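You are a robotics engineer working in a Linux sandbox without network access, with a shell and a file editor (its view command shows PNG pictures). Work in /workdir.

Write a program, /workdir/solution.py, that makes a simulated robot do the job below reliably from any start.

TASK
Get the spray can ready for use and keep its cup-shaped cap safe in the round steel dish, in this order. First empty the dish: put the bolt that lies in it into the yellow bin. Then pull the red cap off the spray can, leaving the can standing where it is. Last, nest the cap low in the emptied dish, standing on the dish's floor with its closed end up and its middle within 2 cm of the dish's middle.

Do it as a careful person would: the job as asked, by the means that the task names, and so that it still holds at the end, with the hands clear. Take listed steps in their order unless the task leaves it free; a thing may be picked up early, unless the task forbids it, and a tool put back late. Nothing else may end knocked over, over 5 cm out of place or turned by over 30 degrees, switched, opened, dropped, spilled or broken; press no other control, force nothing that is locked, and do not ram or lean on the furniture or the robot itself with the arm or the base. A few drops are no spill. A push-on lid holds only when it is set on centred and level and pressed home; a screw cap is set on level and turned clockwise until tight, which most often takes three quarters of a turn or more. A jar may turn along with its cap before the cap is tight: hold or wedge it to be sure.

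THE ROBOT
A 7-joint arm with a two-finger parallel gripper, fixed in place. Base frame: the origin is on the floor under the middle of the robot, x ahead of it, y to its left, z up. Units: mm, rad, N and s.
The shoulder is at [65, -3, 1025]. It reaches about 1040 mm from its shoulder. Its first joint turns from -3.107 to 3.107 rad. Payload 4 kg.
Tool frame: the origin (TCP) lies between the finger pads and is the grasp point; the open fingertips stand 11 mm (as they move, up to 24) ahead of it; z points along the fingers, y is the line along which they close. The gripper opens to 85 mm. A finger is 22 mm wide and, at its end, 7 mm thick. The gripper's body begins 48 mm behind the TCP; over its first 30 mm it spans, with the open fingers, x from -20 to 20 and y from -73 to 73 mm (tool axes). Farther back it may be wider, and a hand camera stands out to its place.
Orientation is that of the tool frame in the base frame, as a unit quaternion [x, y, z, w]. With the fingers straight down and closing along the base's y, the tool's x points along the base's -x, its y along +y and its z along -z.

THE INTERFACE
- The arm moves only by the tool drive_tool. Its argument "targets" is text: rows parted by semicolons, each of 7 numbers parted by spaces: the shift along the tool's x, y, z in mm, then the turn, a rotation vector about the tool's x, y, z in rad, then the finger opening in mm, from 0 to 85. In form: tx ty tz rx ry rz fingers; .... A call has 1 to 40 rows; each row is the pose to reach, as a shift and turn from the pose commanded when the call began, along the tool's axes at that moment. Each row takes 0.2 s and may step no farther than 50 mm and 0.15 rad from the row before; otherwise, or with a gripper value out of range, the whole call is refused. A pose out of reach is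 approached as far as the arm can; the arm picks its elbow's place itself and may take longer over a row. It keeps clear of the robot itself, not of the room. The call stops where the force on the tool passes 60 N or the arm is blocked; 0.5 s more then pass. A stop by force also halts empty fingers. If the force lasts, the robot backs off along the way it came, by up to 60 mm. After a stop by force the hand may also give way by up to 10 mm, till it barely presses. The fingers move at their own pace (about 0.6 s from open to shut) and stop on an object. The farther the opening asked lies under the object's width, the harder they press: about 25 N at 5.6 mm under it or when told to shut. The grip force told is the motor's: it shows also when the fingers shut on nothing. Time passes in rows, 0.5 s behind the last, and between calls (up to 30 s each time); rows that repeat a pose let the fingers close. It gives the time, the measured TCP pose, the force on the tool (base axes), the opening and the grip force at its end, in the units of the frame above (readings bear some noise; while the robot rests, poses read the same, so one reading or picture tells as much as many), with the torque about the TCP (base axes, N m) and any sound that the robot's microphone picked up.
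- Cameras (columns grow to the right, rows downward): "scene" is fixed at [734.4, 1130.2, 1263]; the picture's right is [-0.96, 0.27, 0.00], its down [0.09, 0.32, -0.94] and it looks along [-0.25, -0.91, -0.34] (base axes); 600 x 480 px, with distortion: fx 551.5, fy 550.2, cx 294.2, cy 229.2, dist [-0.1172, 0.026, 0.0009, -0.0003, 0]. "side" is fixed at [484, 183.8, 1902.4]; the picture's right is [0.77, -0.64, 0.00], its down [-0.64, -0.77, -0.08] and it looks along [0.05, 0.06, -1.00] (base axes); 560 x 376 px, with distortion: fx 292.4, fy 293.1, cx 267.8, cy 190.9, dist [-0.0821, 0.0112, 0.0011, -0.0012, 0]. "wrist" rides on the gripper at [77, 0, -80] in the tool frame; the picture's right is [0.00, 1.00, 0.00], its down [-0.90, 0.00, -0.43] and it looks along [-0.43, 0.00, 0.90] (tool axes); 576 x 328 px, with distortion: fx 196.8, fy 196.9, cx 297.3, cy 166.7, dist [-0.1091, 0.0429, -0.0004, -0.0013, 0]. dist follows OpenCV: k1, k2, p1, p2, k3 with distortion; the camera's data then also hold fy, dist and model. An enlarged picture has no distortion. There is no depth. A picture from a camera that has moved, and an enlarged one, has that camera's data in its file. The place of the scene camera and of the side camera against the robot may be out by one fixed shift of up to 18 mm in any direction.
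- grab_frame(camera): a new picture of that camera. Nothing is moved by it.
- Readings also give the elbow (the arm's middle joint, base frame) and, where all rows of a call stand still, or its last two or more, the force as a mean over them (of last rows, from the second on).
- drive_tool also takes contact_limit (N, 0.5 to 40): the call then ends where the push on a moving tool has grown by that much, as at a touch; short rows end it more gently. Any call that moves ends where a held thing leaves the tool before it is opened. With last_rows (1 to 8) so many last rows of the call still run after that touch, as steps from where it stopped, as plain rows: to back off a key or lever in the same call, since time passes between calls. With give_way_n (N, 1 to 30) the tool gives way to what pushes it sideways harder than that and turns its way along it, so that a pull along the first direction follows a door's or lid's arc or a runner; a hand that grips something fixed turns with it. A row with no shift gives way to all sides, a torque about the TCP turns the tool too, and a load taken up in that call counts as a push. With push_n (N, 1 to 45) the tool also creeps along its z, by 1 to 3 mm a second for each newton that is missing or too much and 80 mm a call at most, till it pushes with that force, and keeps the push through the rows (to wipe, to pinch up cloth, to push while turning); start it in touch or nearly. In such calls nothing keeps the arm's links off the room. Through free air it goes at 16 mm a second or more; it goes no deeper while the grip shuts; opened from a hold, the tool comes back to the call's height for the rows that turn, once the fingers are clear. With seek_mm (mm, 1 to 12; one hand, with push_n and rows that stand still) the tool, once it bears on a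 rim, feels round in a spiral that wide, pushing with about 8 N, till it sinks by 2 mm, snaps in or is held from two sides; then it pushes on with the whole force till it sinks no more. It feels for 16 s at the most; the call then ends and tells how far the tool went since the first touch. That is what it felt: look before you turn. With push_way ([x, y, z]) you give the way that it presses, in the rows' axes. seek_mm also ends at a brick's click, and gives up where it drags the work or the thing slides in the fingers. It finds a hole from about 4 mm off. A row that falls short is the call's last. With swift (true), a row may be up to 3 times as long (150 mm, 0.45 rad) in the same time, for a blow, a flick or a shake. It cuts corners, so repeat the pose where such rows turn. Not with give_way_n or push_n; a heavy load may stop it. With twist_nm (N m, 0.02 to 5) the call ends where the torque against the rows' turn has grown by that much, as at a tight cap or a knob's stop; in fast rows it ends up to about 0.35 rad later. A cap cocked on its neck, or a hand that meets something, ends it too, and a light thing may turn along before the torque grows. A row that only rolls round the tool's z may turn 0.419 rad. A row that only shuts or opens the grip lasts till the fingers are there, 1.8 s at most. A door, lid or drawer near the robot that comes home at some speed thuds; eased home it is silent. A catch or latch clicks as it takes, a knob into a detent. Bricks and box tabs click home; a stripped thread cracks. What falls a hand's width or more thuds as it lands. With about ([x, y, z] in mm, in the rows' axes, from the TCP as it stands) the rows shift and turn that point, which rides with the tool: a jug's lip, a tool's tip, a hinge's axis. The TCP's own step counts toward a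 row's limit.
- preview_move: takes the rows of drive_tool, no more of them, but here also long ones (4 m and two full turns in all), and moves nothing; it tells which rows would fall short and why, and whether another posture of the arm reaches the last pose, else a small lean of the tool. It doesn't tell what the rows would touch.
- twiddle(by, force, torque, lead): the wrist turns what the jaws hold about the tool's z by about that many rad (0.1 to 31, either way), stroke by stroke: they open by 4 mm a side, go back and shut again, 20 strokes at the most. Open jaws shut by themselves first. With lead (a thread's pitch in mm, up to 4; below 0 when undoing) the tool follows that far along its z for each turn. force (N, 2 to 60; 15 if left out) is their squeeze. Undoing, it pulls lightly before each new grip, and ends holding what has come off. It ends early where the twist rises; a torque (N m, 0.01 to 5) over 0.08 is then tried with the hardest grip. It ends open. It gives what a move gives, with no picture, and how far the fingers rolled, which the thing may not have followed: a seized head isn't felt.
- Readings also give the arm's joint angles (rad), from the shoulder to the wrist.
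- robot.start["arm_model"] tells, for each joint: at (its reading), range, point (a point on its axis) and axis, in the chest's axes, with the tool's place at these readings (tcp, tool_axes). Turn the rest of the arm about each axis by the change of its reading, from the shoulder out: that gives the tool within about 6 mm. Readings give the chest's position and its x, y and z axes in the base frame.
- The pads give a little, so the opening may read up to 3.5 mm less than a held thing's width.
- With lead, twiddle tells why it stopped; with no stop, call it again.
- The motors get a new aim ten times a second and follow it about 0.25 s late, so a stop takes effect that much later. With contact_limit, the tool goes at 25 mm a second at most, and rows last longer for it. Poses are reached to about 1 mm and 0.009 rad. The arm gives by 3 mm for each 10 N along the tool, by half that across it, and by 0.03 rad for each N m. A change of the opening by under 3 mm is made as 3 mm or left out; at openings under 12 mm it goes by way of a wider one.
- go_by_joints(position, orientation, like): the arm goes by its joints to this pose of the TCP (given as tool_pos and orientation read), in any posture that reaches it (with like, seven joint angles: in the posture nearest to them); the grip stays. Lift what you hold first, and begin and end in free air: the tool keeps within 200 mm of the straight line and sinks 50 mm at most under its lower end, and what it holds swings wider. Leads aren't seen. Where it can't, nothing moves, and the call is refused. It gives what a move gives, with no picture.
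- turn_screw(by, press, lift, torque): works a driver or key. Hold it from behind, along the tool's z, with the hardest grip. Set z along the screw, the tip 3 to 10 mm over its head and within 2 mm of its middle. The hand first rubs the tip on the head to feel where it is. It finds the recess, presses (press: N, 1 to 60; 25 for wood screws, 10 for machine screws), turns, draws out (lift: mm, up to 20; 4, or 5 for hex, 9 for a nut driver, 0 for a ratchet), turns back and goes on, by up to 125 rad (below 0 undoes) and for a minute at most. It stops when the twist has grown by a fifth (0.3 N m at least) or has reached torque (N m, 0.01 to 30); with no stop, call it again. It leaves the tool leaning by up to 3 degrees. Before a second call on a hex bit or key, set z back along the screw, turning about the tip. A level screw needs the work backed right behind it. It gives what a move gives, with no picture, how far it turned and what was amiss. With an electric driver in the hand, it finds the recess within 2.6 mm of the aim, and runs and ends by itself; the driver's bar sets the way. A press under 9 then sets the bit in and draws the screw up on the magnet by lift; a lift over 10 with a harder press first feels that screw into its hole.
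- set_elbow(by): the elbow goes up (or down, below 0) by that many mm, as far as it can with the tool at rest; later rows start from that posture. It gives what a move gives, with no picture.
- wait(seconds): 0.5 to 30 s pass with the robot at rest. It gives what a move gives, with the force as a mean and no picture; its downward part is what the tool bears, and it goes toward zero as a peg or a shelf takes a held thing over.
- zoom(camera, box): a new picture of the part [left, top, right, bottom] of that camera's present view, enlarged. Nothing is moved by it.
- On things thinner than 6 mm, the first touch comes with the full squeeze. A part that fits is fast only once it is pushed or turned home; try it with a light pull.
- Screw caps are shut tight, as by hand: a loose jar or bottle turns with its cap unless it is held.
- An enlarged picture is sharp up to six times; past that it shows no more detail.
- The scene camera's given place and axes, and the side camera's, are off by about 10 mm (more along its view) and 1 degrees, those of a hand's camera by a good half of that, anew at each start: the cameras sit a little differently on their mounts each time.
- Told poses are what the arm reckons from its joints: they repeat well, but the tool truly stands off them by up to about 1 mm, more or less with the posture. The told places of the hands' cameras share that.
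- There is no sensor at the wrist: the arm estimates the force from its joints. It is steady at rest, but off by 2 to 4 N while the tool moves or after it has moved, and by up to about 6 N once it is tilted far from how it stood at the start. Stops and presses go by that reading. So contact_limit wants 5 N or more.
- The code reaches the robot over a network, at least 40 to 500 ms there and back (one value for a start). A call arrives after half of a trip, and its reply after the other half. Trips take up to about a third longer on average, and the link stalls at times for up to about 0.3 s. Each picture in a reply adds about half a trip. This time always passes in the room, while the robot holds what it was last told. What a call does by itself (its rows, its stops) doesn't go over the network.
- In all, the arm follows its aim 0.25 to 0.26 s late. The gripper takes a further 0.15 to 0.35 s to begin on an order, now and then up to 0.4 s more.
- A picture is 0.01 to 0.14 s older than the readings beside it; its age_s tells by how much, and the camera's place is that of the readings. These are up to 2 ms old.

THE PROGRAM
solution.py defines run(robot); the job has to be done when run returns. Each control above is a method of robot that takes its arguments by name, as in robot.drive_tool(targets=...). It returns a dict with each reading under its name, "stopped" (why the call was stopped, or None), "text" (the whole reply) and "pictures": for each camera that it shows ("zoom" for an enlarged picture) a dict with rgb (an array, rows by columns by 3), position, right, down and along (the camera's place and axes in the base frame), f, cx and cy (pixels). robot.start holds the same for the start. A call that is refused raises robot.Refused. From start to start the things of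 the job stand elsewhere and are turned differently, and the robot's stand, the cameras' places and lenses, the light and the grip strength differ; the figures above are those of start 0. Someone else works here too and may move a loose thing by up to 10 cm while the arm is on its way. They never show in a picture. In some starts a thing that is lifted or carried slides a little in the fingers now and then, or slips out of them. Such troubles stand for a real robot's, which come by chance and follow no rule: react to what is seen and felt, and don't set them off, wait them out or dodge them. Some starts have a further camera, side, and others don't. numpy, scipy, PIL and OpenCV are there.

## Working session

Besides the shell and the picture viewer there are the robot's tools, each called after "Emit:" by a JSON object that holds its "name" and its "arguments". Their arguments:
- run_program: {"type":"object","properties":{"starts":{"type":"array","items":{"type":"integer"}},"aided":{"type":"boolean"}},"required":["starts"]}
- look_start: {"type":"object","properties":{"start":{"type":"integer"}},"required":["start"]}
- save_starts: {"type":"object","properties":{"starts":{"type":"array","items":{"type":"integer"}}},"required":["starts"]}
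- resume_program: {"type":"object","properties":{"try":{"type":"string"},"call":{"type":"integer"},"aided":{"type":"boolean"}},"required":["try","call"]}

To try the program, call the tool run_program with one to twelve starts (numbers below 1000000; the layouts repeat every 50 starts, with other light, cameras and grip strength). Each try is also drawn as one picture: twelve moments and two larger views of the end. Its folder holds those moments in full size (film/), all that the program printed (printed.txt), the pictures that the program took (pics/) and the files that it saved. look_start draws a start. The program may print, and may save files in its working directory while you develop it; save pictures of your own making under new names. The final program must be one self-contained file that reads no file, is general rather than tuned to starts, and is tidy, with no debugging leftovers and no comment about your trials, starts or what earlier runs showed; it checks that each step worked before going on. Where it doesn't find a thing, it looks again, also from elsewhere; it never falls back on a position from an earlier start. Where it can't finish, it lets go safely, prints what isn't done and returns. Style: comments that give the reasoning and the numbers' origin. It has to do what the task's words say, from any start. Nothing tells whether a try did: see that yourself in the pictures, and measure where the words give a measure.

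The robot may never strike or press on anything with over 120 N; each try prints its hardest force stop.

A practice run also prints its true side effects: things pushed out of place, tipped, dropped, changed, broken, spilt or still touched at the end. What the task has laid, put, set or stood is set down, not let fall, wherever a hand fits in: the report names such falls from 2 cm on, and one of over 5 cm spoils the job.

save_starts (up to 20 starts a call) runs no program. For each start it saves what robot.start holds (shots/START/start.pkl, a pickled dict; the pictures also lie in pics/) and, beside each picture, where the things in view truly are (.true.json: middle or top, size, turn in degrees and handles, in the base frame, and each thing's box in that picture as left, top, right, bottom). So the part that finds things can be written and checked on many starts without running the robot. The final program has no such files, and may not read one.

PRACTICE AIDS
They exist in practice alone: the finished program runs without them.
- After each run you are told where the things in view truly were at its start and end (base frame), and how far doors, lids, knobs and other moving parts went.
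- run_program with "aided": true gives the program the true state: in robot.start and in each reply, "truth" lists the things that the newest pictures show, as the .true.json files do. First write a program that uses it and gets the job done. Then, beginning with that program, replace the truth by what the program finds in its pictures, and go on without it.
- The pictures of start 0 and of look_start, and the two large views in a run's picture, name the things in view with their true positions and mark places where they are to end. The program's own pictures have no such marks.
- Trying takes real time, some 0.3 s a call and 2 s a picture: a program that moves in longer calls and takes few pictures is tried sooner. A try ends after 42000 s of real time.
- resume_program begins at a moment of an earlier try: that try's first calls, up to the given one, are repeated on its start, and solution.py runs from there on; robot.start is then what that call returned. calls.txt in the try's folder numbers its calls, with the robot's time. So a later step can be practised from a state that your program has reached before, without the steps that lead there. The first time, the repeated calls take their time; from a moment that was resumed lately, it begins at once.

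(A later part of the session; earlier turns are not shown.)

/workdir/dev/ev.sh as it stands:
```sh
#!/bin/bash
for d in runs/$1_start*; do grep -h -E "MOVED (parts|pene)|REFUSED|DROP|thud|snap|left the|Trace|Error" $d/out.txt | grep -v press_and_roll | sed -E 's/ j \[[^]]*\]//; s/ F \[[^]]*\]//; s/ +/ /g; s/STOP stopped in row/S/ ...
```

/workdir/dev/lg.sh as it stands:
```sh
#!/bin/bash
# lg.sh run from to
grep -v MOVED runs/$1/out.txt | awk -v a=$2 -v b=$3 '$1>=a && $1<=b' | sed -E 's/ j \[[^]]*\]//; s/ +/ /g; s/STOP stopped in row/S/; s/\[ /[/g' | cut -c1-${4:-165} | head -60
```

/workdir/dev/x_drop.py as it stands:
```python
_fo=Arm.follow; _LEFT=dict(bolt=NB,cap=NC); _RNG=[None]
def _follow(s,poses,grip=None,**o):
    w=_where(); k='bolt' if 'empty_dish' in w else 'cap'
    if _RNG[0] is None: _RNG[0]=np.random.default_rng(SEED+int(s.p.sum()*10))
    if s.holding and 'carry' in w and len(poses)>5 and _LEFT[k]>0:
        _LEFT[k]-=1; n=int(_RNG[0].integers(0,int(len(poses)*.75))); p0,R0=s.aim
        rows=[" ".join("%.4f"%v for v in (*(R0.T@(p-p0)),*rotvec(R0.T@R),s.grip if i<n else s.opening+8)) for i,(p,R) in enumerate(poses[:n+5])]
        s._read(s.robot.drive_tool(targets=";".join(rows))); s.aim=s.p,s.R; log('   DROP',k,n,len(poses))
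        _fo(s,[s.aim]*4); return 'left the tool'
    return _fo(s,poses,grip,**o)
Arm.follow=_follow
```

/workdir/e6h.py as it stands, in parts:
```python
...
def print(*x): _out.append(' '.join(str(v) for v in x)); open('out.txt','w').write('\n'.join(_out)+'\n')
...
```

Emit:
{"name": "run_program", "arguments": {"starts": [50,51,52,53,54,55,56,57,58,59,60,61], "aided": true}}

```text
start 50: the program ran to its end; ended at 122 s after 73 calls; force stops 0; side effects: none; picture: runs/064_start50/film.png
truly, at the start (base frame, mm): bolt middle [585.0, 250.0, 803.0], turned -90.0 degrees; parts bin middle [567.0, 26.0, 842.0], turned 123.0 degrees; penetrating oil can middle [620.0, 684.0, 861.0], turned -120.0 degrees; lid middle [620.0, 684.0, 933.0], turned -120.0 degrees; parts dish top [585.0, 250.0, 794.0], turned -90.0 degrees; steel parts dish middle [585.0, 250.0, 801.0], turned -90.0 degrees
truly, at the end (base frame, mm): bolt middle [515.0, -6.0, 792.0], turned 125.0 degrees; parts bin middle [567.0, 26.0, 843.0], turned 124.0 degrees; penetrating oil can middle [622.0, 687.0, 861.0], turned -125.0 degrees; lid middle [585.0, 254.0, 817.0], turned -119.0 degrees; parts dish top [585.0, 250.0, 794.0], turned -90.0 degrees; steel parts dish middle [585.0, 250.0, 801.0], turned -90.0 degrees
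Done: the bolt lies in the bin, the can stands open, and the cap is nested in the dish.

start 51: the program ran to its end; ended at 184 s after 110 calls; force stops 0; side effects: none; picture: runs/064_start51/film.png
truly, at the start (base frame, mm): bolt middle [535.0, 150.0, 803.0], turned -90.0 degrees; parts bin middle [462.0, -274.0, 842.0], turned 1.0 degrees; penetrating oil can middle [466.0, 323.0, 861.0], turned 41.0 degrees; lid middle [466.0, 323.0, 933.0], turned 41.0 degrees; parts dish top [535.0, 150.0, 794.0], turned -90.0 degrees; steel parts dish middle [535.0, 150.0, 801.0], turned -90.0 degrees
truly, at the end (base frame, mm): bolt middle [458.0, -257.0, 792.0], turned -85.0 degrees; parts bin middle [462.0, -274.0, 843.0], turned 1.0 degrees; penetrating oil can middle [466.0, 323.0, 861.0], turned 40.0 degrees; lid middle [541.0, 152.0, 817.0], turned 6.0 degrees; parts dish top [535.0, 150.0, 794.0], turned -90.0 degrees; steel parts dish middle [535.0, 150.0, 801.0], turned -90.0 degrees
Done: the bolt lies in the bin, the can stands open, and the cap is nested in the dish.

start 52: the program ran to its end; ended at 152 s after 105 calls; force stops 0; side effects: none; picture: runs/064_start52/film.png
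truly, at the start (base frame, mm): bolt middle [585.0, 200.0, 803.0], turned -90.0 degrees; parts bin middle [621.0, -24.0, 842.0], turned -179.0 degrees; penetrating oil can middle [604.0, 631.0, 861.0], turned -163.0 degrees; lid middle [604.0, 631.0, 933.0], turned -163.0 degrees; parts dish top [585.0, 200.0, 794.0], turned -90.0 degrees
truly, at the end (base frame, mm): bolt middle [619.0, -46.0, 793.0], turned -90.0 degrees; parts bin middle [621.0, -24.0, 843.0], turned -179.0 degrees; penetrating oil can middle [605.0, 631.0, 861.0], turned -164.0 degrees; lid middle [596.0, 202.0, 817.0], turned 151.0 degrees; parts dish top [585.0, 200.0, 794.0], turned -90.0 degrees; steel parts dish middle [585.0, 200.0, 801.0], turned -90.0 degrees
Trouble: the cap did not get down into the dish
Done: the bolt lies in the bin, the can stands open, and the cap is nested in the dish.

start 53: the program ran to its end; ended at 124 s after 77 calls; force stops 0; side effects: none; picture: runs/064_start53/film.png
truly, at the start (base frame, mm): bolt middle [535.0, 150.0, 803.0], turned -90.0 degrees; parts bin middle [500.0, -91.0, 842.0], turned 98.0 degrees; penetrating oil can middle [511.0, 511.0, 861.0], turned 131.0 degrees; lid middle [511.0, 511.0, 933.0], turned 131.0 degrees; parts dish top [535.0, 150.0, 794.0], turned -90.0 degrees
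truly, at the end (base frame, mm): bolt middle [477.0, -93.0, 793.0], turned -173.0 degrees; parts bin middle [500.0, -91.0, 843.0], turned 98.0 degrees; penetrating oil can middle [512.0, 514.0, 861.0], turned 126.0 degrees; lid middle [536.0, 156.0, 817.0], turned 78.0 degrees; parts dish top [535.0, 150.0, 794.0], turned -90.0 degrees; steel parts dish middle [535.0, 150.0, 801.0], turned -90.0 degrees
Done: the bolt lies in the bin, the can stands open, and the cap is nested in the dish.

start 54: the program ran to its end; ended at 176 s after 102 calls; force stops 0; side effects: none; picture: runs/064_start54/film.png
truly, at the start (base frame, mm): bolt middle [585.0, 200.0, 803.0], turned -90.0 degrees; parts bin middle [567.0, -165.0, 842.0], turned 30.0 degrees; penetrating oil can middle [613.0, 336.0, 861.0], turned 2.0 degrees; lid middle [613.0, 336.0, 933.0], turned 2.0 degrees; parts dish top [585.0, 200.0, 794.0], turned -90.0 degrees
truly, at the end (base frame, mm): bolt middle [555.0, -150.0, 793.0], turned -61.0 degrees; parts bin middle [567.0, -165.0, 843.0], turned 30.0 degrees; penetrating oil can middle [615.0, 334.0, 861.0], turned -2.0 degrees; lid middle [585.0, 198.0, 817.0], turned 5.0 degrees; parts dish top [585.0, 200.0, 794.0], turned -90.0 degrees; steel parts dish middle [585.0, 200.0, 801.0], turned -90.0 degrees
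Done: the bolt lies in the bin, the can stands open, and the cap is nested in the dish.

start 55: the program ran to its end; ended at 142 s after 77 calls; force stops 0; side effects: none; picture: runs/064_start55/film.png
truly, at the start (base frame, mm): bolt middle [485.0, 200.0, 803.0], turned -90.0 degrees; parts bin middle [450.0, -66.0, 842.0], turned -141.0 degrees; penetrating oil can middle [426.0, 566.0, 861.0], turned -36.0 degrees; lid middle [426.0, 566.0, 933.0], turned -36.0 degrees; parts dish top [485.0, 200.0, 794.0], turned -90.0 degrees
truly, at the end (base frame, mm): bolt middle [462.0, -80.0, 793.0], turned -52.0 degrees; parts bin middle [450.0, -66.0, 843.0], turned -141.0 degrees; penetrating oil can middle [431.0, 562.0, 861.0], turned -37.0 degrees; lid middle [491.0, 199.0, 817.0], turned -97.0 degrees; parts dish top [485.0, 200.0, 794.0], turned -90.0 degrees; steel parts dish middle [485.0, 200.0, 801.0], turned -90.0 degrees
Done: the bolt lies in the bin, the can stands open, and the cap is nested in the dish.

start 56: the program ran to its end; ended at 235 s after 137 calls; force stops 0; side effects: none; picture: runs/064_start56/film.png
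truly, at the start (base frame, mm): bolt middle [585.0, 200.0, 803.0], turned -90.0 degrees; parts bin middle [556.0, -214.0, 842.0], turned -13.0 degrees; penetrating oil can middle [670.0, 552.0, 861.0], turned 108.0 degrees; lid middle [670.0, 552.0, 933.0], turned 108.0 degrees; parts dish top [585.0, 200.0, 794.0], turned -90.0 degrees
truly, at the end (base frame, mm): bolt middle [613.0, -146.0, 793.0], turned -105.0 degrees; parts bin middle [556.0, -214.0, 843.0], turned -13.0 degrees; penetrating oil can middle [673.0, 550.0, 861.0], turned 106.0 degrees; lid middle [591.0, 199.0, 817.0], turned 127.0 degrees; parts dish top [584.0, 199.0, 794.0], turned -90.0 degrees; steel parts dish middle [584.0, 199.0, 801.0], turned -90.0 degrees
Done: the bolt lies in the bin, the can stands open, and the cap is nested in the dish.

start 57: the program ran to its end; ended at 116 s after 74 calls; force stops 0; side effects: none; picture: runs/064_start57/film.png
truly, at the start (base frame, mm): bolt middle [535.0, 250.0, 803.0], turned -90.0 degrees; parts bin middle [517.0, -150.0, 842.0], turned -121.0 degrees; penetrating oil can middle [483.0, 561.0, 861.0], turned 154.0 degrees; lid middle [483.0, 561.0, 933.0], turned 154.0 degrees; parts dish top [535.0, 250.0, 794.0], turned -90.0 degrees; steel parts dish middle [535.0, 250.0, 801.0], turned -90.0 degrees
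truly, at the end (base frame, mm): bolt middle [443.0, -152.0, 793.0], turned 36.0 degrees; parts bin middle [516.0, -150.0, 843.0], turned -121.0 degrees; penetrating oil can middle [486.0, 566.0, 861.0], turned 144.0 degrees; lid middle [542.0, 252.0, 817.0], turned 167.0 degrees; parts dish top [535.0, 250.0, 794.0], turned -90.0 degrees; steel parts dish middle [535.0, 250.0, 801.0], turned -90.0 degrees
Done: the bolt lies in the bin, the can stands open, and the cap is nested in the dish.

start 58: the program ran to its end; ended at 149 s after 77 calls; force stops 0; side effects: none; picture: runs/064_start58/film.png
truly, at the start (base frame, mm): bolt middle [535.0, 150.0, 803.0], turned -90.0 degrees; parts bin middle [490.0, -258.0, 842.0], turned 88.0 degrees; penetrating oil can middle [435.0, 371.0, 861.0], turned 149.0 degrees; lid middle [435.0, 371.0, 933.0], turned 149.0 degrees; parts dish top [535.0, 150.0, 794.0], turned -90.0 degrees
truly, at the end (base frame, mm): bolt middle [472.0, -256.0, 793.0], turned 177.0 degrees; parts bin middle [490.0, -258.0, 843.0], turned 88.0 degrees; penetrating oil can middle [438.0, 373.0, 861.0], turned 143.0 degrees; lid middle [538.0, 154.0, 817.0], turned 168.0 degrees; parts dish top [535.0, 150.0, 794.0], turned -90.0 degrees; steel parts dish middle [535.0, 150.0, 801.0], turned -90.0 degrees
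Done: the bolt lies in the bin, the can stands open, and the cap is nested in the dish.

start 59: the program ran to its end; ended at 166 s after 94 calls; force stops 0; side effects: none; picture: runs/064_start59/film.png
truly, at the start (base frame, mm): bolt middle [535.0, 150.0, 803.0], turned -90.0 degrees; parts bin middle [493.0, -266.0, 842.0], turned -17.0 degrees; penetrating oil can middle [483.0, 449.0, 861.0], turned -56.0 degrees; lid middle [483.0, 449.0, 933.0], turned -56.0 degrees; parts dish top [535.0, 150.0, 794.0], turned -90.0 degrees
truly, at the end (base frame, mm): bolt middle [498.0, -249.0, 793.0], turned -108.0 degrees; parts bin middle [493.0, -266.0, 843.0], turned -17.0 degrees; penetrating oil can middle [487.0, 447.0, 861.0], turned -61.0 degrees; lid middle [537.0, 153.0, 817.0], turned -35.0 degrees; parts dish top [535.0, 150.0, 794.0], turned -90.0 degrees; steel parts dish middle [535.0, 150.0, 801.0], turned -90.0 degrees
Done: the bolt lies in the bin, the can stands open, and the cap is nested in the dish.

start 60: the program ran to its end; ended at 152 s after 79 calls; force stops 0; side effects: none; picture: runs/064_start60/film.png
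truly, at the start (base frame, mm): bolt middle [535.0, 200.0, 803.0], turned -90.0 degrees; parts bin middle [522.0, -173.0, 842.0], turned -145.0 degrees; penetrating oil can middle [529.0, 543.0, 861.0], turned -2.0 degrees; lid middle [529.0, 543.0, 933.0], turned -2.0 degrees; parts dish top [535.0, 200.0, 794.0], turned -90.0 degrees; steel parts dish middle [535.0, 200.0, 801.0], turned -90.0 degrees
truly, at the end (base frame, mm): bolt middle [536.0, -193.0, 793.0], turned -56.0 degrees; parts bin middle [522.0, -173.0, 843.0], turned -145.0 degrees; penetrating oil can middle [531.0, 542.0, 861.0], turned -2.0 degrees; lid middle [539.0, 204.0, 817.0], turned -3.0 degrees; parts dish top [535.0, 200.0, 794.0], turned -90.0 degrees; steel parts dish middle [535.0, 200.0, 801.0], turned -90.0 degrees
Done: the bolt lies in the bin, the can stands open, and the cap is nested in the dish.

start 61: the program ran to its end; ended at 186 s after 96 calls; force stops 0; side effects: none; picture: runs/064_start61/film.png
truly, at the start (base frame, mm): bolt middle [535.0, 250.0, 803.0], turned -90.0 degrees; parts bin middle [573.0, -44.0, 842.0], turned -5.0 degrees; penetrating oil can middle [548.0, 414.0, 861.0], turned 30.0 degrees; lid middle [548.0, 414.0, 933.0], turned 30.0 degrees; parts dish top [535.0, 250.0, 794.0], turned -90.0 degrees
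truly, at the end (base frame, mm): bolt middle [570.0, -64.0, 789.0], turned -94.0 degrees; parts bin middle [573.0, -44.0, 843.0], turned -5.0 degrees; penetrating oil can middle [550.0, 418.0, 861.0], turned 24.0 degrees; lid middle [531.0, 247.0, 817.0], turned 35.0 degrees; parts dish top [535.0, 250.0, 794.0], turned -90.0 degrees; steel parts dish middle [535.0, 250.0, 801.0], turned -90.0 degrees
Done: the bolt lies in the bin, the can stands open, and the cap is nested in the dish.
```

```bash
cd /workdir; dev/ev.sh 064 125 | head -30; echo; awk '/lift_cap/{f=1} f' runs/064_start52/out.txt | sed -E 's/ j \[[^]]*\]//; s/ +/ /g; s/\[ /[/g; s/STOP stopped in row/S/; s/ c \[[^]]*\]\/[0-9]+//' | cut -c1-135 | head -44
```

```text
50: 23 44s lay_bolt_in_bin/empty_dish [549.8 13.6 950.7] o 0.0 21.5 b [531, -49, 816]/112 heard: thud S 2: the held thing left th
51: 37 72s pick_bolt/empty_dish [501.2 147. 849.3] o 0.0 16.7 b [511, 146, 802]/60 S 2: the held thing left the tool; the command
56: 37 70s pick_bolt/empty_dish [555. 190.9 850. ] o 0.0 30.9 b [566, 185, 802]/60 S 2: the held thing left the tool; the command
56: 54 101s carry/lay_bolt_in_bin [566.9 182. 852. ] o 0.0 30.0 b [549, 180, 801]/60 S 1: the held thing left the tool; the comma
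56: 71 130s carry/lay_bolt_in_bin [551.4 178.7 850.9] o 0.0 28.0 b [545, 173, 800]/120 S 1: the held thing left the tool; the com
56: 88 163s carry/lay_bolt_in_bin [ 557.7 -193.9 951.1] o 0.0 30.5 b [613, -146, 793]/0 heard: thud S 11: the held thing left the
57: 26 46s touch_down/lay_bolt_in_bin [ 501. -139.9 890.9] o 0.0 32.2 b [430, -143, 795]/79 S 1: the held thing left the tool; th
61: 22 44s carry/lay_bolt_in_bin [535.4 249.1 851.9] o 0.0 16.5 b [555, 241, 799]/172 S 1: the held thing left the tool; the comm

54 zoom sight_cap/lift_cap
 NOTE capped [605.5 631.1 0.1] 0.21 0.95
55 91s lift_cap/uncap [602.9 629.5 938.1] F [0.7 -0.2 0.6] o 84.7 0.0 l [605, 631, 934]/0 
56 93s fingers/take [603.1 629.1 938.4] F [1. -0.6 1.1] o 65.2 24.5 l [605, 632, 934]/1 
57 94s lift_cap/uncap [603.1 628.9 949.9] F [1.1 -1.1 0. ] o 65.2 24.3 l [605, 632, 946]/1 
58 95s lift_cap/uncap [603.2 628.9 984.2] F [-0.6 -0.1 -0.3] o 65.2 24.3 l [605, 632, 980]/1 
59 99s carry/nest_cap [584.8 199. 872.1] F [-1.9 -0.7 -0.6] o 65.2 24.8 l [588, 200, 868]/1 
60 zoom nest_cap/keep_cap
 NOTE dish [586.5 199. ] 0.16
61 100s carry/nest_cap [495. 191.4 871.5] F [-1. -0.4 -1.5] o 65.2 25.1 l [498, 192, 867]/1 
62 zoom nest_cap/keep_cap
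 NOTE dish [582. 199.] 0.42
63 102s carry/set_in_dish [582.7 199.2 871.7] F [0.1 -0.8 0.9] o 65.2 24.7 l [586, 200, 868]/1 
64 104s touch_down/set_in_dish [583.3 199.5 858.4] F [-2.5 0.5 1.7] o 58.0 10.4 l [592, 201, 817]/0 S 1: the force on the tool changed 
65 105s touch_down/set_in_dish [583.6 199.4 857.9] F [-3.9 -1.5 10.6] o 58.3 9.2 l [592, 201, 817]/0 
66 106s touch_down/set_in_dish [583.5 199.5 855.9] F [-2.1 -0.6 3.1] o 60.3 15.8 l [591, 201, 817]/0 S 3: the force on the tool changed
67 108s set_in_dish/nest_cap [584.7 199.7 875.1] F [-1.1 0.5 -0.6] o 60.0 15.4 l [593, 201, 836]/0 
68 109s carry/nest_cap [582.9 198.7 870.9] F [-1. -0.4 0. ] o 60.0 15.4 l [591, 200, 832]/0 
69 zoom nest_cap/keep_cap
 NOTE dish [585. 199.] 0.23
70 110s carry/set_in_dish [586.1 198.7 870.1] F [-1.1 0.3 -0.9] o 60.0 15.4 l [594, 200, 831]/0 
71 111s touch_down/set_in_dish [587.6 199.1 855.7] F [-2.5 -1.2 8.6] o 60.0 15.2 l [596, 200, 817]/0 
72 112s touch_down/set_in_dish [586.7 199.3 855.8] F [-1.9 -0.5 0.8] o 60.0 15.5 l [594, 200, 817]/0 S 2: the force on the tool changed
73 113s touch_down/set_in_dish [586.4 198.9 855.8] F [-1.9 -0.1 1.2] o 60.0 15.4 l [594, 200, 817]/0 S 2: the force on the tool changed
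74 114s set_in_dish/nest_cap [587.8 199.2 877.2] F [-1.9 -0.9 -1.3] o 60.0 15.6 l [595, 200, 838]/0 
75 115s carry/nest_cap [585.9 198.4 872. ] F [-1.6 -1.5 -0.6] o 60.0 15.4 l [594, 199, 833]/0 
76 zoom nest_cap/keep_cap
 NOTE dish [585. 200.5] 0.22
77 116s carry/set_in_dish [585.9 200.5 872.3] F [-0.7 -1.1 -0.1] o 60.0 15.5 l [594, 201, 833]/0 
78 117s touch_down/set_in_dish [586.6 200.7 855.8] F [-1.3 0.3 7.7] o 60.0 15.6 l [595, 202, 817]/0 
79 118s touch_down/set_in_dish [586.4 200.8 855.9] F [-0.8 -1. 1.4] o 60.0 15.5 l [594, 202, 817]/0 S 2: the force on the tool changed 
80 119s touch_down/set_in_dish [586.6 200.8 855.9] F [-0.2 -1. 0.9] o 60.0 15.4 l [594, 202, 817]/0 S 2: the force on the tool changed 
81 120s set_in_dish/nest_cap [587.8 201. 877.4] F [-0.8 -1.1 -0.5] o 60.0 15.4 l [595, 202, 838]/1 
82 121s carry/set_in_dish [585.9 200.3 872.2] F [0. 0.1 -1.9] o 60.0 15.3 l [593, 201, 833]/1 
83 123s touch_down/set_in_dish [586.6 201. 856.1] F [-1.1 -2. 0.6] o 60.0 15.9 l [594, 202, 817]/0 S 1: the force on the tool changed b
84 124s touch_down/set_in_dish [586.7 200.8 856.1] F [-1.6 -1.5 0.1] o 60.0 14.8 l [594, 202, 817]/0 S 2: the force on the tool changed
85 125s set_in_dish/let_go [587.8 201.3 877.4] F [-1.2 -1.4 -0.5] o 60.0 15.2 l [596, 202, 838]/0 
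86 127s touch_down/let_go [588.9 201.1 856. ] F [-1.1 -0.6 1.5] o 60.0 15.6 l [596, 202, 817]/0 S 1: the force on the tool changed by a
87 128s touch_down/let_go [589.2 201.4 855.9] F [-1.4 -1. 0.3] o 60.0 15.8 l [597, 202, 817]/0 S 1: the force on the tool changed by as
88 130s fingers/let_go [588.9 201.3 856. ] F [-1.6 -1. 0.4] o 76.0 0.1 l [596, 202, 817]/0 
89 132s let_go [589.8 201.1 1041.2] F [-1. -1.7 0.1] o 76.0 0.0 l [596, 202, 817]/0 
90 133s fingers/let_go [589.9 201.1 1041.2] F [-1.2 -1.8 0.1] o 85.3 0.1 l [596, 202, 817]/0 
91 137s swing/stand_over [441.5 250. 1158.6] F [1.2 -0.1 -0.1] o 85.3 0.1 l [596, 202, 817]/0 
92 138s swing/stand_over [441.2 249.1 1158.7] F [0.4 -0.6 0.3] o 85.3 0.0 l [596, 202, 817]/0 
```

```bash
cd /workdir && cat > dev/epi.py <<'E'
import re,sys,glob,numpy as np
for f in sorted(sum((glob.glob('runs/%s_start*/out.txt'%r) for r in sys.argv[1:]),[])):
    out=[]; on=None
    for l in open(f):
        m=re.match(r'(\d+) (\d+)s (\S+) \[ *([-\d.]+) +([-\d.]+) +([-\d.]+) *\] F.* o ([\d.]+) ([\d.]+) j \[[^]]*\] ([bl]) \[(-?\d+), (-?\d+), (-?\d+)\]/(\d+)',l)
        if not m: continue
        g=m.groups()
        if g[8]!='b': continue
        if 'take' in g[2]:
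            on=dict(k=0,t=int(g[1]),d=float(g[5])-int(g[11])) if float(g[6])>5 else None; continue
        if on:
            on['k']+=1; r=re.search(r'row (\d+): the held',l)
            if r or float(g[6])<5: out.append('X%d.%s(%ds,d%.0f)'%(on['k'],r and r.group(1),int(g[1])-on['t'],on['d'])); on=None
            elif 'fingers' in g[2]: out.append('ok(%ds)'%(int(g[1])-on['t'])); on=None
    if any(o[0]=='X' for o in out): print(f[5:16],' '.join(out))
E
python dev/epi.py 058 062 063 064; dev/lg.sh 064_start56 50 56 150; dev/lg.sh 064_start61 19 23 150
```

```text
058_start22 X1.2(1s,d16) X3.1(4s,d16) X4.4(9s,d16) X5.4(8s,d17) ok(3s)
058_start26 X4.4(7s,d16) X1.2(1s,d17) X4.4(5s,d20) X4.4(5s,d19) ok(23s)
058_start31 X5.9(9s,d16)
058_start32 X6.5(14s,d16)
058_start36 X3.4(3s,d16) ok(22s)
058_start38 X8.2(18s,d16)
062_start18 X2.1(2s,d17) X3.6(4s,d20) X11.8(33s,d21) X13.9(38s,d18) X14.12(45s,d20) X3.11(7s,d17) X5.9(13s,d20) ok(16s)
062_start22 X1.2(1s,d16) X3.6(5s,d17) X4.12(11s,d18) X1.None(1s,d18) X3.11(7s,d19) X1.2(2s,d19) X2.8(4s,d17) X2.19(6s,d17) X2.None(4s,d20) X11.6(38s,d18) ok(20s)
062_start26 X3.6(6s,d16) X2.1(2s,d22) X1.None(1s,d21) X4.8(9s,d22) X4.8(9s,d18) X18.1(47s,d19) X2.5(2s,d18) X2.6(3s,d20) X1.2(1s,d18) ok(18s)
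062_start30 X15.8(40s,d16) X1.3(2s,d22) X2.9(4s,d22) X32.7(82s,d18) X2.1(2s,d16) X6.None(14s,d20)
062_start31 X3.6(6s,d16) ok(9s) X1.2(2s,d17) X3.11(7s,d18) X12.10(33s,d20) ok(9s)
062_start32 X2.6(3s,d16) X20.8(58s,d17) X3.8(7s,d16) X14.7(41s,d16) X7.10(18s,d16)
062_start36 X9.6(18s,d16)
063_start14 X4.1(5s,d16) ok(14s)
063_start19 ok(8s) ok(11s) X5.2(11s,d17)
064_start50 X3.2(5s,d16)
064_start51 X1.2(2s,d17) ok(16s)
064_start56 X1.2(1s,d16) X2.1(2s,d17) X2.1(1s,d19) X2.11(4s,d22)
064_start57 X5.1(8s,d17)
064_start61 X2.1(2s,d16) ok(16s)
50 97s touch_down/pick_bolt [566.7 181.8 817.3] F [-0.1 0.6 2.3] o 33.5 0.1 b [566, 185, 802]/60 S 8: the force on the tool changed by as much a
51 97s pick_bolt/empty_dish [567. 182. 819.5] F [0. 1.1 0.5] o 33.5 0.2 b [566, 185, 802]/60 
52 99s fingers/take [567. 182. 819.4] F [-0.1 1.2 0.5] o 9.7 37.9 b [569, 185, 802]/65 
53 100s pick_bolt/empty_dish [566.9 181.8 849.9] F [0.2 0.6 0. ] o 9.7 0.4 b [568, 185, 831]/64 
54 101s carry/lay_bolt_in_bin [566.9 182. 852. ] F [0.9 -0.2 0.8] o 0.0 30.0 b [549, 180, 801]/60 S 1: the held thing left the tool; the commande
55 102s carry/lay_bolt_in_bin [566.9 181.9 851.8] F [1. -0.2 0.7] o 0.0 30.3 b [549, 180, 801]/60 
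56 104s rise/search_bolt [566.7 181.3 1040.8] F [0.6 -0.1 1.5] o 0.0 30.3 b [549, 180, 801]/60 
19 39s pick_bolt/empty_dish [535.4 249.3 819.5] F [0.7 -1.7 1.8] o 33.6 0.0 b [535, 250, 803]/0 
20 42s fingers/take [535.4 249.3 819.3] F [0.8 -1.6 1.8] o 9.7 20.8 b [535, 250, 803]/1 
21 43s pick_bolt/empty_dish [535.2 248.9 849.8] F [-2.4 -0.1 1.8] o 7.1 2.0 b [544, 245, 805]/100 
22 44s carry/lay_bolt_in_bin [535.4 249.1 851.9] F [-2.4 -1. 1.4] o 0.0 16.5 b [555, 241, 799]/172 S 1: the held thing left the tool; the commande
23 45s carry/lay_bolt_in_bin [535.4 249.1 851.7] F [-2.5 -0.9 1.4] o 0.0 16.9 b [555, 241, 799]/172 
```

```bash
cd /workdir && cp solution.py sol_064_dev.py && ./mk see "NB=0;NC=1;SEED=3\nJob.empty_dish=lambda s:None\n$(cat dev/x_drop.py)"; cat dev/x_flip.py | head -30; grep -n "bolt" runs/060_start26/solution.py | tail -3 | cut -c1-200
```

```text
_kc=Job.keep_cap
def kc(self):
    _kc(self); Job.keep_cap=_kc
    for _ in range(4):
        cap=self.search_cap(self.dish)
        if cap.axis[2]<0: break
        self.fetch_cap(Fallen(cap.place,-cap.axis)); self.rise(); self.arm.grip=85.
    _kc(self)
Job.keep_cap=kc
1198:            print("Done: the bolt lies in the bin, the can stands open, and the cap is nested in the dish.")
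1204:    steps = (("the bolt is not in the bin", job.bolt_in_bin), ("the cap is not off the can", job.cap_is_off),
1241:                    *(('b',tt('bolt')) if 'empty_dish' in w else ('l',tt('lid'),'c',tt('penetrating oil can'))),*[l for l in rep['text'].split('\n') if l.startswith('heard')],('STOP '+rep['stoppe
```

```bash
cd /workdir && ./mk see "NB=0;NC=1;SEED=3\n$(cat dev/x_drop.py)"
```

```text
(no output)
```

Emit:
{"name": "run_program", "arguments": {"starts": [62,63,64,65,66,67,68,69,70,71], "aided": true}}

```text
start 62: the program ran to its end; ended at 235 s after 174 calls; force stops 0; side effects: lubricant can/cap on the floor; lubricant can/cap was dropped, not set down; picture: runs/065_start62/film.png
truly, at the start (base frame, mm): bolt middle [485.0, 200.0, 803.0], turned -90.0 degrees; parts bin middle [478.0, -120.0, 842.0], turned 89.0 degrees; penetrating oil can middle [480.0, 498.0, 861.0], turned -9.0 degrees; lid middle [480.0, 498.0, 933.0], turned -9.0 degrees; parts dish top [485.0, 200.0, 794.0], turned -90.0 degrees; reflector bag middle [682.0, -314.0, 811.0], turned -90.0 degrees
truly, at the end (base frame, mm): 
Trouble: the cap was not found
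Trouble: the cap was not found
Trouble: the cap was not found
Not done: the cap is not nested in the dish

start 63: the program ran to its end; ended at 2412 s after 1401 calls; force stops 0; side effects: none; picture: runs/065_start63/film.png
truly, at the start (base frame, mm): bolt middle [535.0, 200.0, 803.0], turned -90.0 degrees; parts bin middle [557.0, -228.0, 842.0], turned -162.0 degrees; penetrating oil can middle [626.0, 531.0, 861.0], turned -45.0 degrees; lid middle [626.0, 531.0, 933.0], turned -45.0 degrees; parts dish top [535.0, 200.0, 794.0], turned -90.0 degrees; reflector bag middle [732.0, -314.0, 811.0], turned -90.0 degrees
truly, at the end (base frame, mm): bolt middle [570.0, -255.0, 793.0], turned -72.0 degrees; parts bin middle [557.0, -228.0, 843.0], turned -162.0 degrees; penetrating oil can middle [629.0, 528.0, 861.0], turned -47.0 degrees; lid middle [538.0, 201.0, 826.0], turned -120.0 degrees; parts dish top [535.0, 200.0, 794.0], turned -90.0 degrees; steel parts dish middle [535.0, 200.0, 801.0], turned -90.0 degrees
Trouble: the cap could not be nested in the dish
Trouble: the cap could not be nested in the dish
Trouble: the cap could not be nested in the dish
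Not done: the cap is not nested in the dish

start 64: the program ran to its end; ended at 284 s after 144 calls; force stops 0; side effects: lubricant can/cap was dropped, not set down; picture: runs/065_start64/film.png
truly, at the start (base frame, mm): bolt middle [485.0, 200.0, 803.0], turned -90.0 degrees; parts bin middle [528.0, -57.0, 842.0], turned 9.0 degrees; penetrating oil can middle [441.0, 355.0, 861.0], turned -12.0 degrees; lid middle [441.0, 355.0, 933.0], turned -12.0 degrees; parts dish top [485.0, 200.0, 794.0], turned -90.0 degrees; steel parts dish middle [485.0, 200.0, 801.0], turned -90.0 degrees
truly, at the end (base frame, mm): bolt middle [522.0, -42.0, 793.0], turned -80.0 degrees; parts bin middle [528.0, -57.0, 843.0], turned 9.0 degrees; penetrating oil can middle [442.0, 352.0, 861.0], turned -12.0 degrees; lid middle [480.0, 199.0, 817.0], turned 17.0 degrees; parts dish top [485.0, 200.0, 794.0], turned -90.0 degrees; steel parts dish middle [485.0, 200.0, 801.0], turned -90.0 degrees
Done: the bolt lies in the bin, the can stands open, and the cap is nested in the dish.

start 65: the program ran to its end; ended at 220 s after 117 calls; force stops 0; side effects: none; picture: runs/065_start65/film.png
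truly, at the start (base frame, mm): bolt middle [535.0, 200.0, 803.0], turned -90.0 degrees; parts bin middle [567.0, -282.0, 842.0], turned -5.0 degrees; penetrating oil can middle [508.0, 618.0, 861.0], turned 97.0 degrees; lid middle [508.0, 618.0, 933.0], turned 97.0 degrees; parts dish top [535.0, 200.0, 794.0], turned -90.0 degrees; steel parts dish middle [535.0, 200.0, 801.0], turned -90.0 degrees
truly, at the end (base frame, mm): bolt middle [567.0, -266.0, 793.0], turned -96.0 degrees; parts bin middle [567.0, -282.0, 843.0], turned -5.0 degrees; penetrating oil can middle [508.0, 620.0, 861.0], turned 94.0 degrees; lid middle [528.0, 195.0, 817.0], turned 110.0 degrees; parts dish top [535.0, 200.0, 794.0], turned -90.0 degrees; steel parts dish middle [535.0, 200.0, 801.0], turned -90.0 degrees
Done: the bolt lies in the bin, the can stands open, and the cap is nested in the dish.

start 66: the program ran to its end; ended at 244 s after 127 calls; force stops 0; side effects: none; picture: runs/065_start66/film.png
truly, at the start (base frame, mm): bolt middle [535.0, 200.0, 803.0], turned -90.0 degrees; parts bin middle [516.0, -317.0, 842.0], turned 102.0 degrees; penetrating oil can middle [575.0, 588.0, 861.0], turned 72.0 degrees; lid middle [575.0, 588.0, 933.0], turned 72.0 degrees; parts dish top [535.0, 200.0, 794.0], turned -90.0 degrees; steel parts dish middle [535.0, 200.0, 801.0], turned -90.0 degrees
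truly, at the end (base frame, mm): bolt middle [494.0, -322.0, 793.0], turned -169.0 degrees; parts bin middle [516.0, -317.0, 843.0], turned 102.0 degrees; penetrating oil can middle [575.0, 587.0, 861.0], turned 73.0 degrees; lid middle [534.0, 197.0, 817.0], turned 41.0 degrees; parts dish top [535.0, 200.0, 794.0], turned -90.0 degrees; steel parts dish middle [535.0, 200.0, 801.0], turned -90.0 degrees
Done: the bolt lies in the bin, the can stands open, and the cap is nested in the dish.

start 67: the program ran to its end; ended at 298 s after 152 calls; force stops 0; side effects: none; picture: runs/065_start67/film.png
truly, at the start (base frame, mm): bolt middle [485.0, 200.0, 803.0], turned -90.0 degrees; parts bin middle [451.0, -134.0, 842.0], turned 40.0 degrees; penetrating oil can middle [505.0, 426.0, 861.0], turned -76.0 degrees; lid middle [505.0, 426.0, 933.0], turned -76.0 degrees; parts dish top [485.0, 200.0, 794.0], turned -90.0 degrees
truly, at the end (base frame, mm): bolt middle [462.0, -150.0, 793.0], turned -51.0 degrees; parts bin middle [451.0, -134.0, 843.0], turned 40.0 degrees; penetrating oil can middle [507.0, 426.0, 861.0], turned -78.0 degrees; lid middle [489.0, 198.0, 817.0], turned 168.0 degrees; parts dish top [485.0, 200.0, 794.0], turned -90.0 degrees; steel parts dish middle [485.0, 200.0, 801.0], turned -90.0 degrees
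truly, parts that move: spoke turns from -132 (shut) to 132 (open) degrees: 91.9 at the start, 91.9 to 91.9 on the way, 91.9 at the end; spoke turns from -132 (shut) to 132 (open) degrees: 49.4 at the start, 49.4 to 49.4 on the way, 49.4 at the end; spoke turns from -132 (shut) to 132 (open) degrees: 6 at the start, 6 to 6 on the way, 6 at the end; spoke turns from -132 (shut) to 132 (open) degrees: -37.3 at the start, -37.3 to -37.3 on the way, -37.3 at the end; spoke turns from -132 (shut) to 132 (open) degrees: -79 at the start, -79 to -79 on the way, -79 at the end; spoke turns from -132 (shut) to 132 (open) degrees: 27.4 at the start, 27.4 to 27.4 on the way, 27.4 at the end; spoke turns from -132 (shut) to 132 (open) degrees: -15.9 at the start, -15.9 to -15.9 on the way, -15.9 at the end; spoke turns from -132 (shut) to 132 (open) degrees: 70 at the start, 70 to 70 on the way, 70 at the end
Done: the bolt lies in the bin, the can stands open, and the cap is nested in the dish.

start 68: the program ran to its end; ended at 196 s after 99 calls; force stops 0; side effects: none; picture: runs/065_start68/film.png
truly, at the start (base frame, mm): bolt middle [535.0, 250.0, 803.0], turned -90.0 degrees; parts bin middle [532.0, -215.0, 842.0], turned 92.0 degrees; penetrating oil can middle [595.0, 624.0, 861.0], turned 171.0 degrees; lid middle [595.0, 624.0, 933.0], turned 171.0 degrees; parts dish top [535.0, 250.0, 794.0], turned -90.0 degrees
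truly, at the end (base frame, mm): bolt middle [513.0, -217.0, 793.0], turned -179.0 degrees; parts bin middle [532.0, -215.0, 843.0], turned 92.0 degrees; penetrating oil can middle [600.0, 621.0, 861.0], turned 170.0 degrees; lid middle [536.0, 250.0, 817.0], turned 172.0 degrees; parts dish top [535.0, 250.0, 794.0], turned -90.0 degrees; steel parts dish middle [535.0, 250.0, 801.0], turned -90.0 degrees
Done: the bolt lies in the bin, the can stands open, and the cap is nested in the dish.

start 69: the program ran to its end; ended at 276 s after 194 calls; force stops 0; side effects: lubricant can/cap on the floor; lubricant can/cap was dropped, not set down; picture: runs/065_start69/film.png
truly, at the start (base frame, mm): bolt middle [535.0, 200.0, 803.0], turned -90.0 degrees; parts bin middle [498.0, -251.0, 842.0], turned -20.0 degrees; penetrating oil can middle [482.0, 607.0, 861.0], turned 97.0 degrees; lid middle [482.0, 607.0, 933.0], turned 97.0 degrees; parts dish top [535.0, 200.0, 794.0], turned -90.0 degrees; steel parts dish middle [535.0, 200.0, 801.0], turned -90.0 degrees
truly, at the end (base frame, mm): bolt middle [491.0, -274.0, 793.0], turned -111.0 degrees; parts bin middle [498.0, -251.0, 843.0], turned -20.0 degrees; penetrating oil can middle [481.0, 610.0, 861.0], turned 96.0 degrees; lid middle [-152.0, 706.0, 33.0], turned -125.0 degrees; parts dish top [535.0, 200.0, 794.0], turned -90.0 degrees
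Trouble: the cap was not found
Trouble: the cap was not found
Trouble: the cap was not found
Not done: the cap is not nested in the dish

start 70: the program ran to its end; ended at 153 s after 95 calls; force stops 0; side effects: lubricant can/cap was dropped, not set down; picture: runs/065_start70/film.png
truly, at the start (base frame, mm): bolt middle [585.0, 250.0, 803.0], turned -90.0 degrees; parts bin middle [583.0, 27.0, 842.0], turned 162.0 degrees; penetrating oil can middle [660.0, 401.0, 861.0], turned 130.0 degrees; lid middle [660.0, 401.0, 933.0], turned 130.0 degrees; parts dish top [585.0, 250.0, 794.0], turned -90.0 degrees
truly, at the end (base frame, mm): bolt middle [599.0, 58.0, 789.0], turned 69.0 degrees; parts bin middle [583.0, 27.0, 843.0], turned 162.0 degrees; penetrating oil can middle [661.0, 406.0, 861.0], turned 126.0 degrees; lid middle [586.0, 246.0, 817.0], turned 108.0 degrees; parts dish top [585.0, 250.0, 794.0], turned -90.0 degrees; steel parts dish middle [585.0, 250.0, 801.0], turned -90.0 degrees
Done: the bolt lies in the bin, the can stands open, and the cap is nested in the dish.

start 71: the program ran to its end; ended at 204 s after 122 calls; force stops 0; side effects: lubricant can/cap was dropped, not set down; picture: runs/065_start71/film.png
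truly, at the start (base frame, mm): bolt middle [585.0, 200.0, 803.0], turned -90.0 degrees; parts bin middle [547.0, -307.0, 842.0], turned -151.0 degrees; penetrating oil can middle [620.0, 361.0, 861.0], turned -70.0 degrees; lid middle [620.0, 361.0, 933.0], turned -70.0 degrees; parts dish top [585.0, 200.0, 794.0], turned -90.0 degrees; steel parts dish middle [585.0, 200.0, 801.0], turned -90.0 degrees
truly, at the end (base frame, mm): bolt middle [610.0, -319.0, 793.0], turned -32.0 degrees; parts bin middle [547.0, -307.0, 843.0], turned -151.0 degrees; penetrating oil can middle [620.0, 364.0, 861.0], turned -74.0 degrees; lid middle [587.0, 195.0, 817.0], turned 19.0 degrees; parts dish top [585.0, 200.0, 794.0], turned -90.0 degrees; steel parts dish middle [585.0, 200.0, 801.0], turned -90.0 degrees
Done: the bolt lies in the bin, the can stands open, and the cap is nested in the dish.
```

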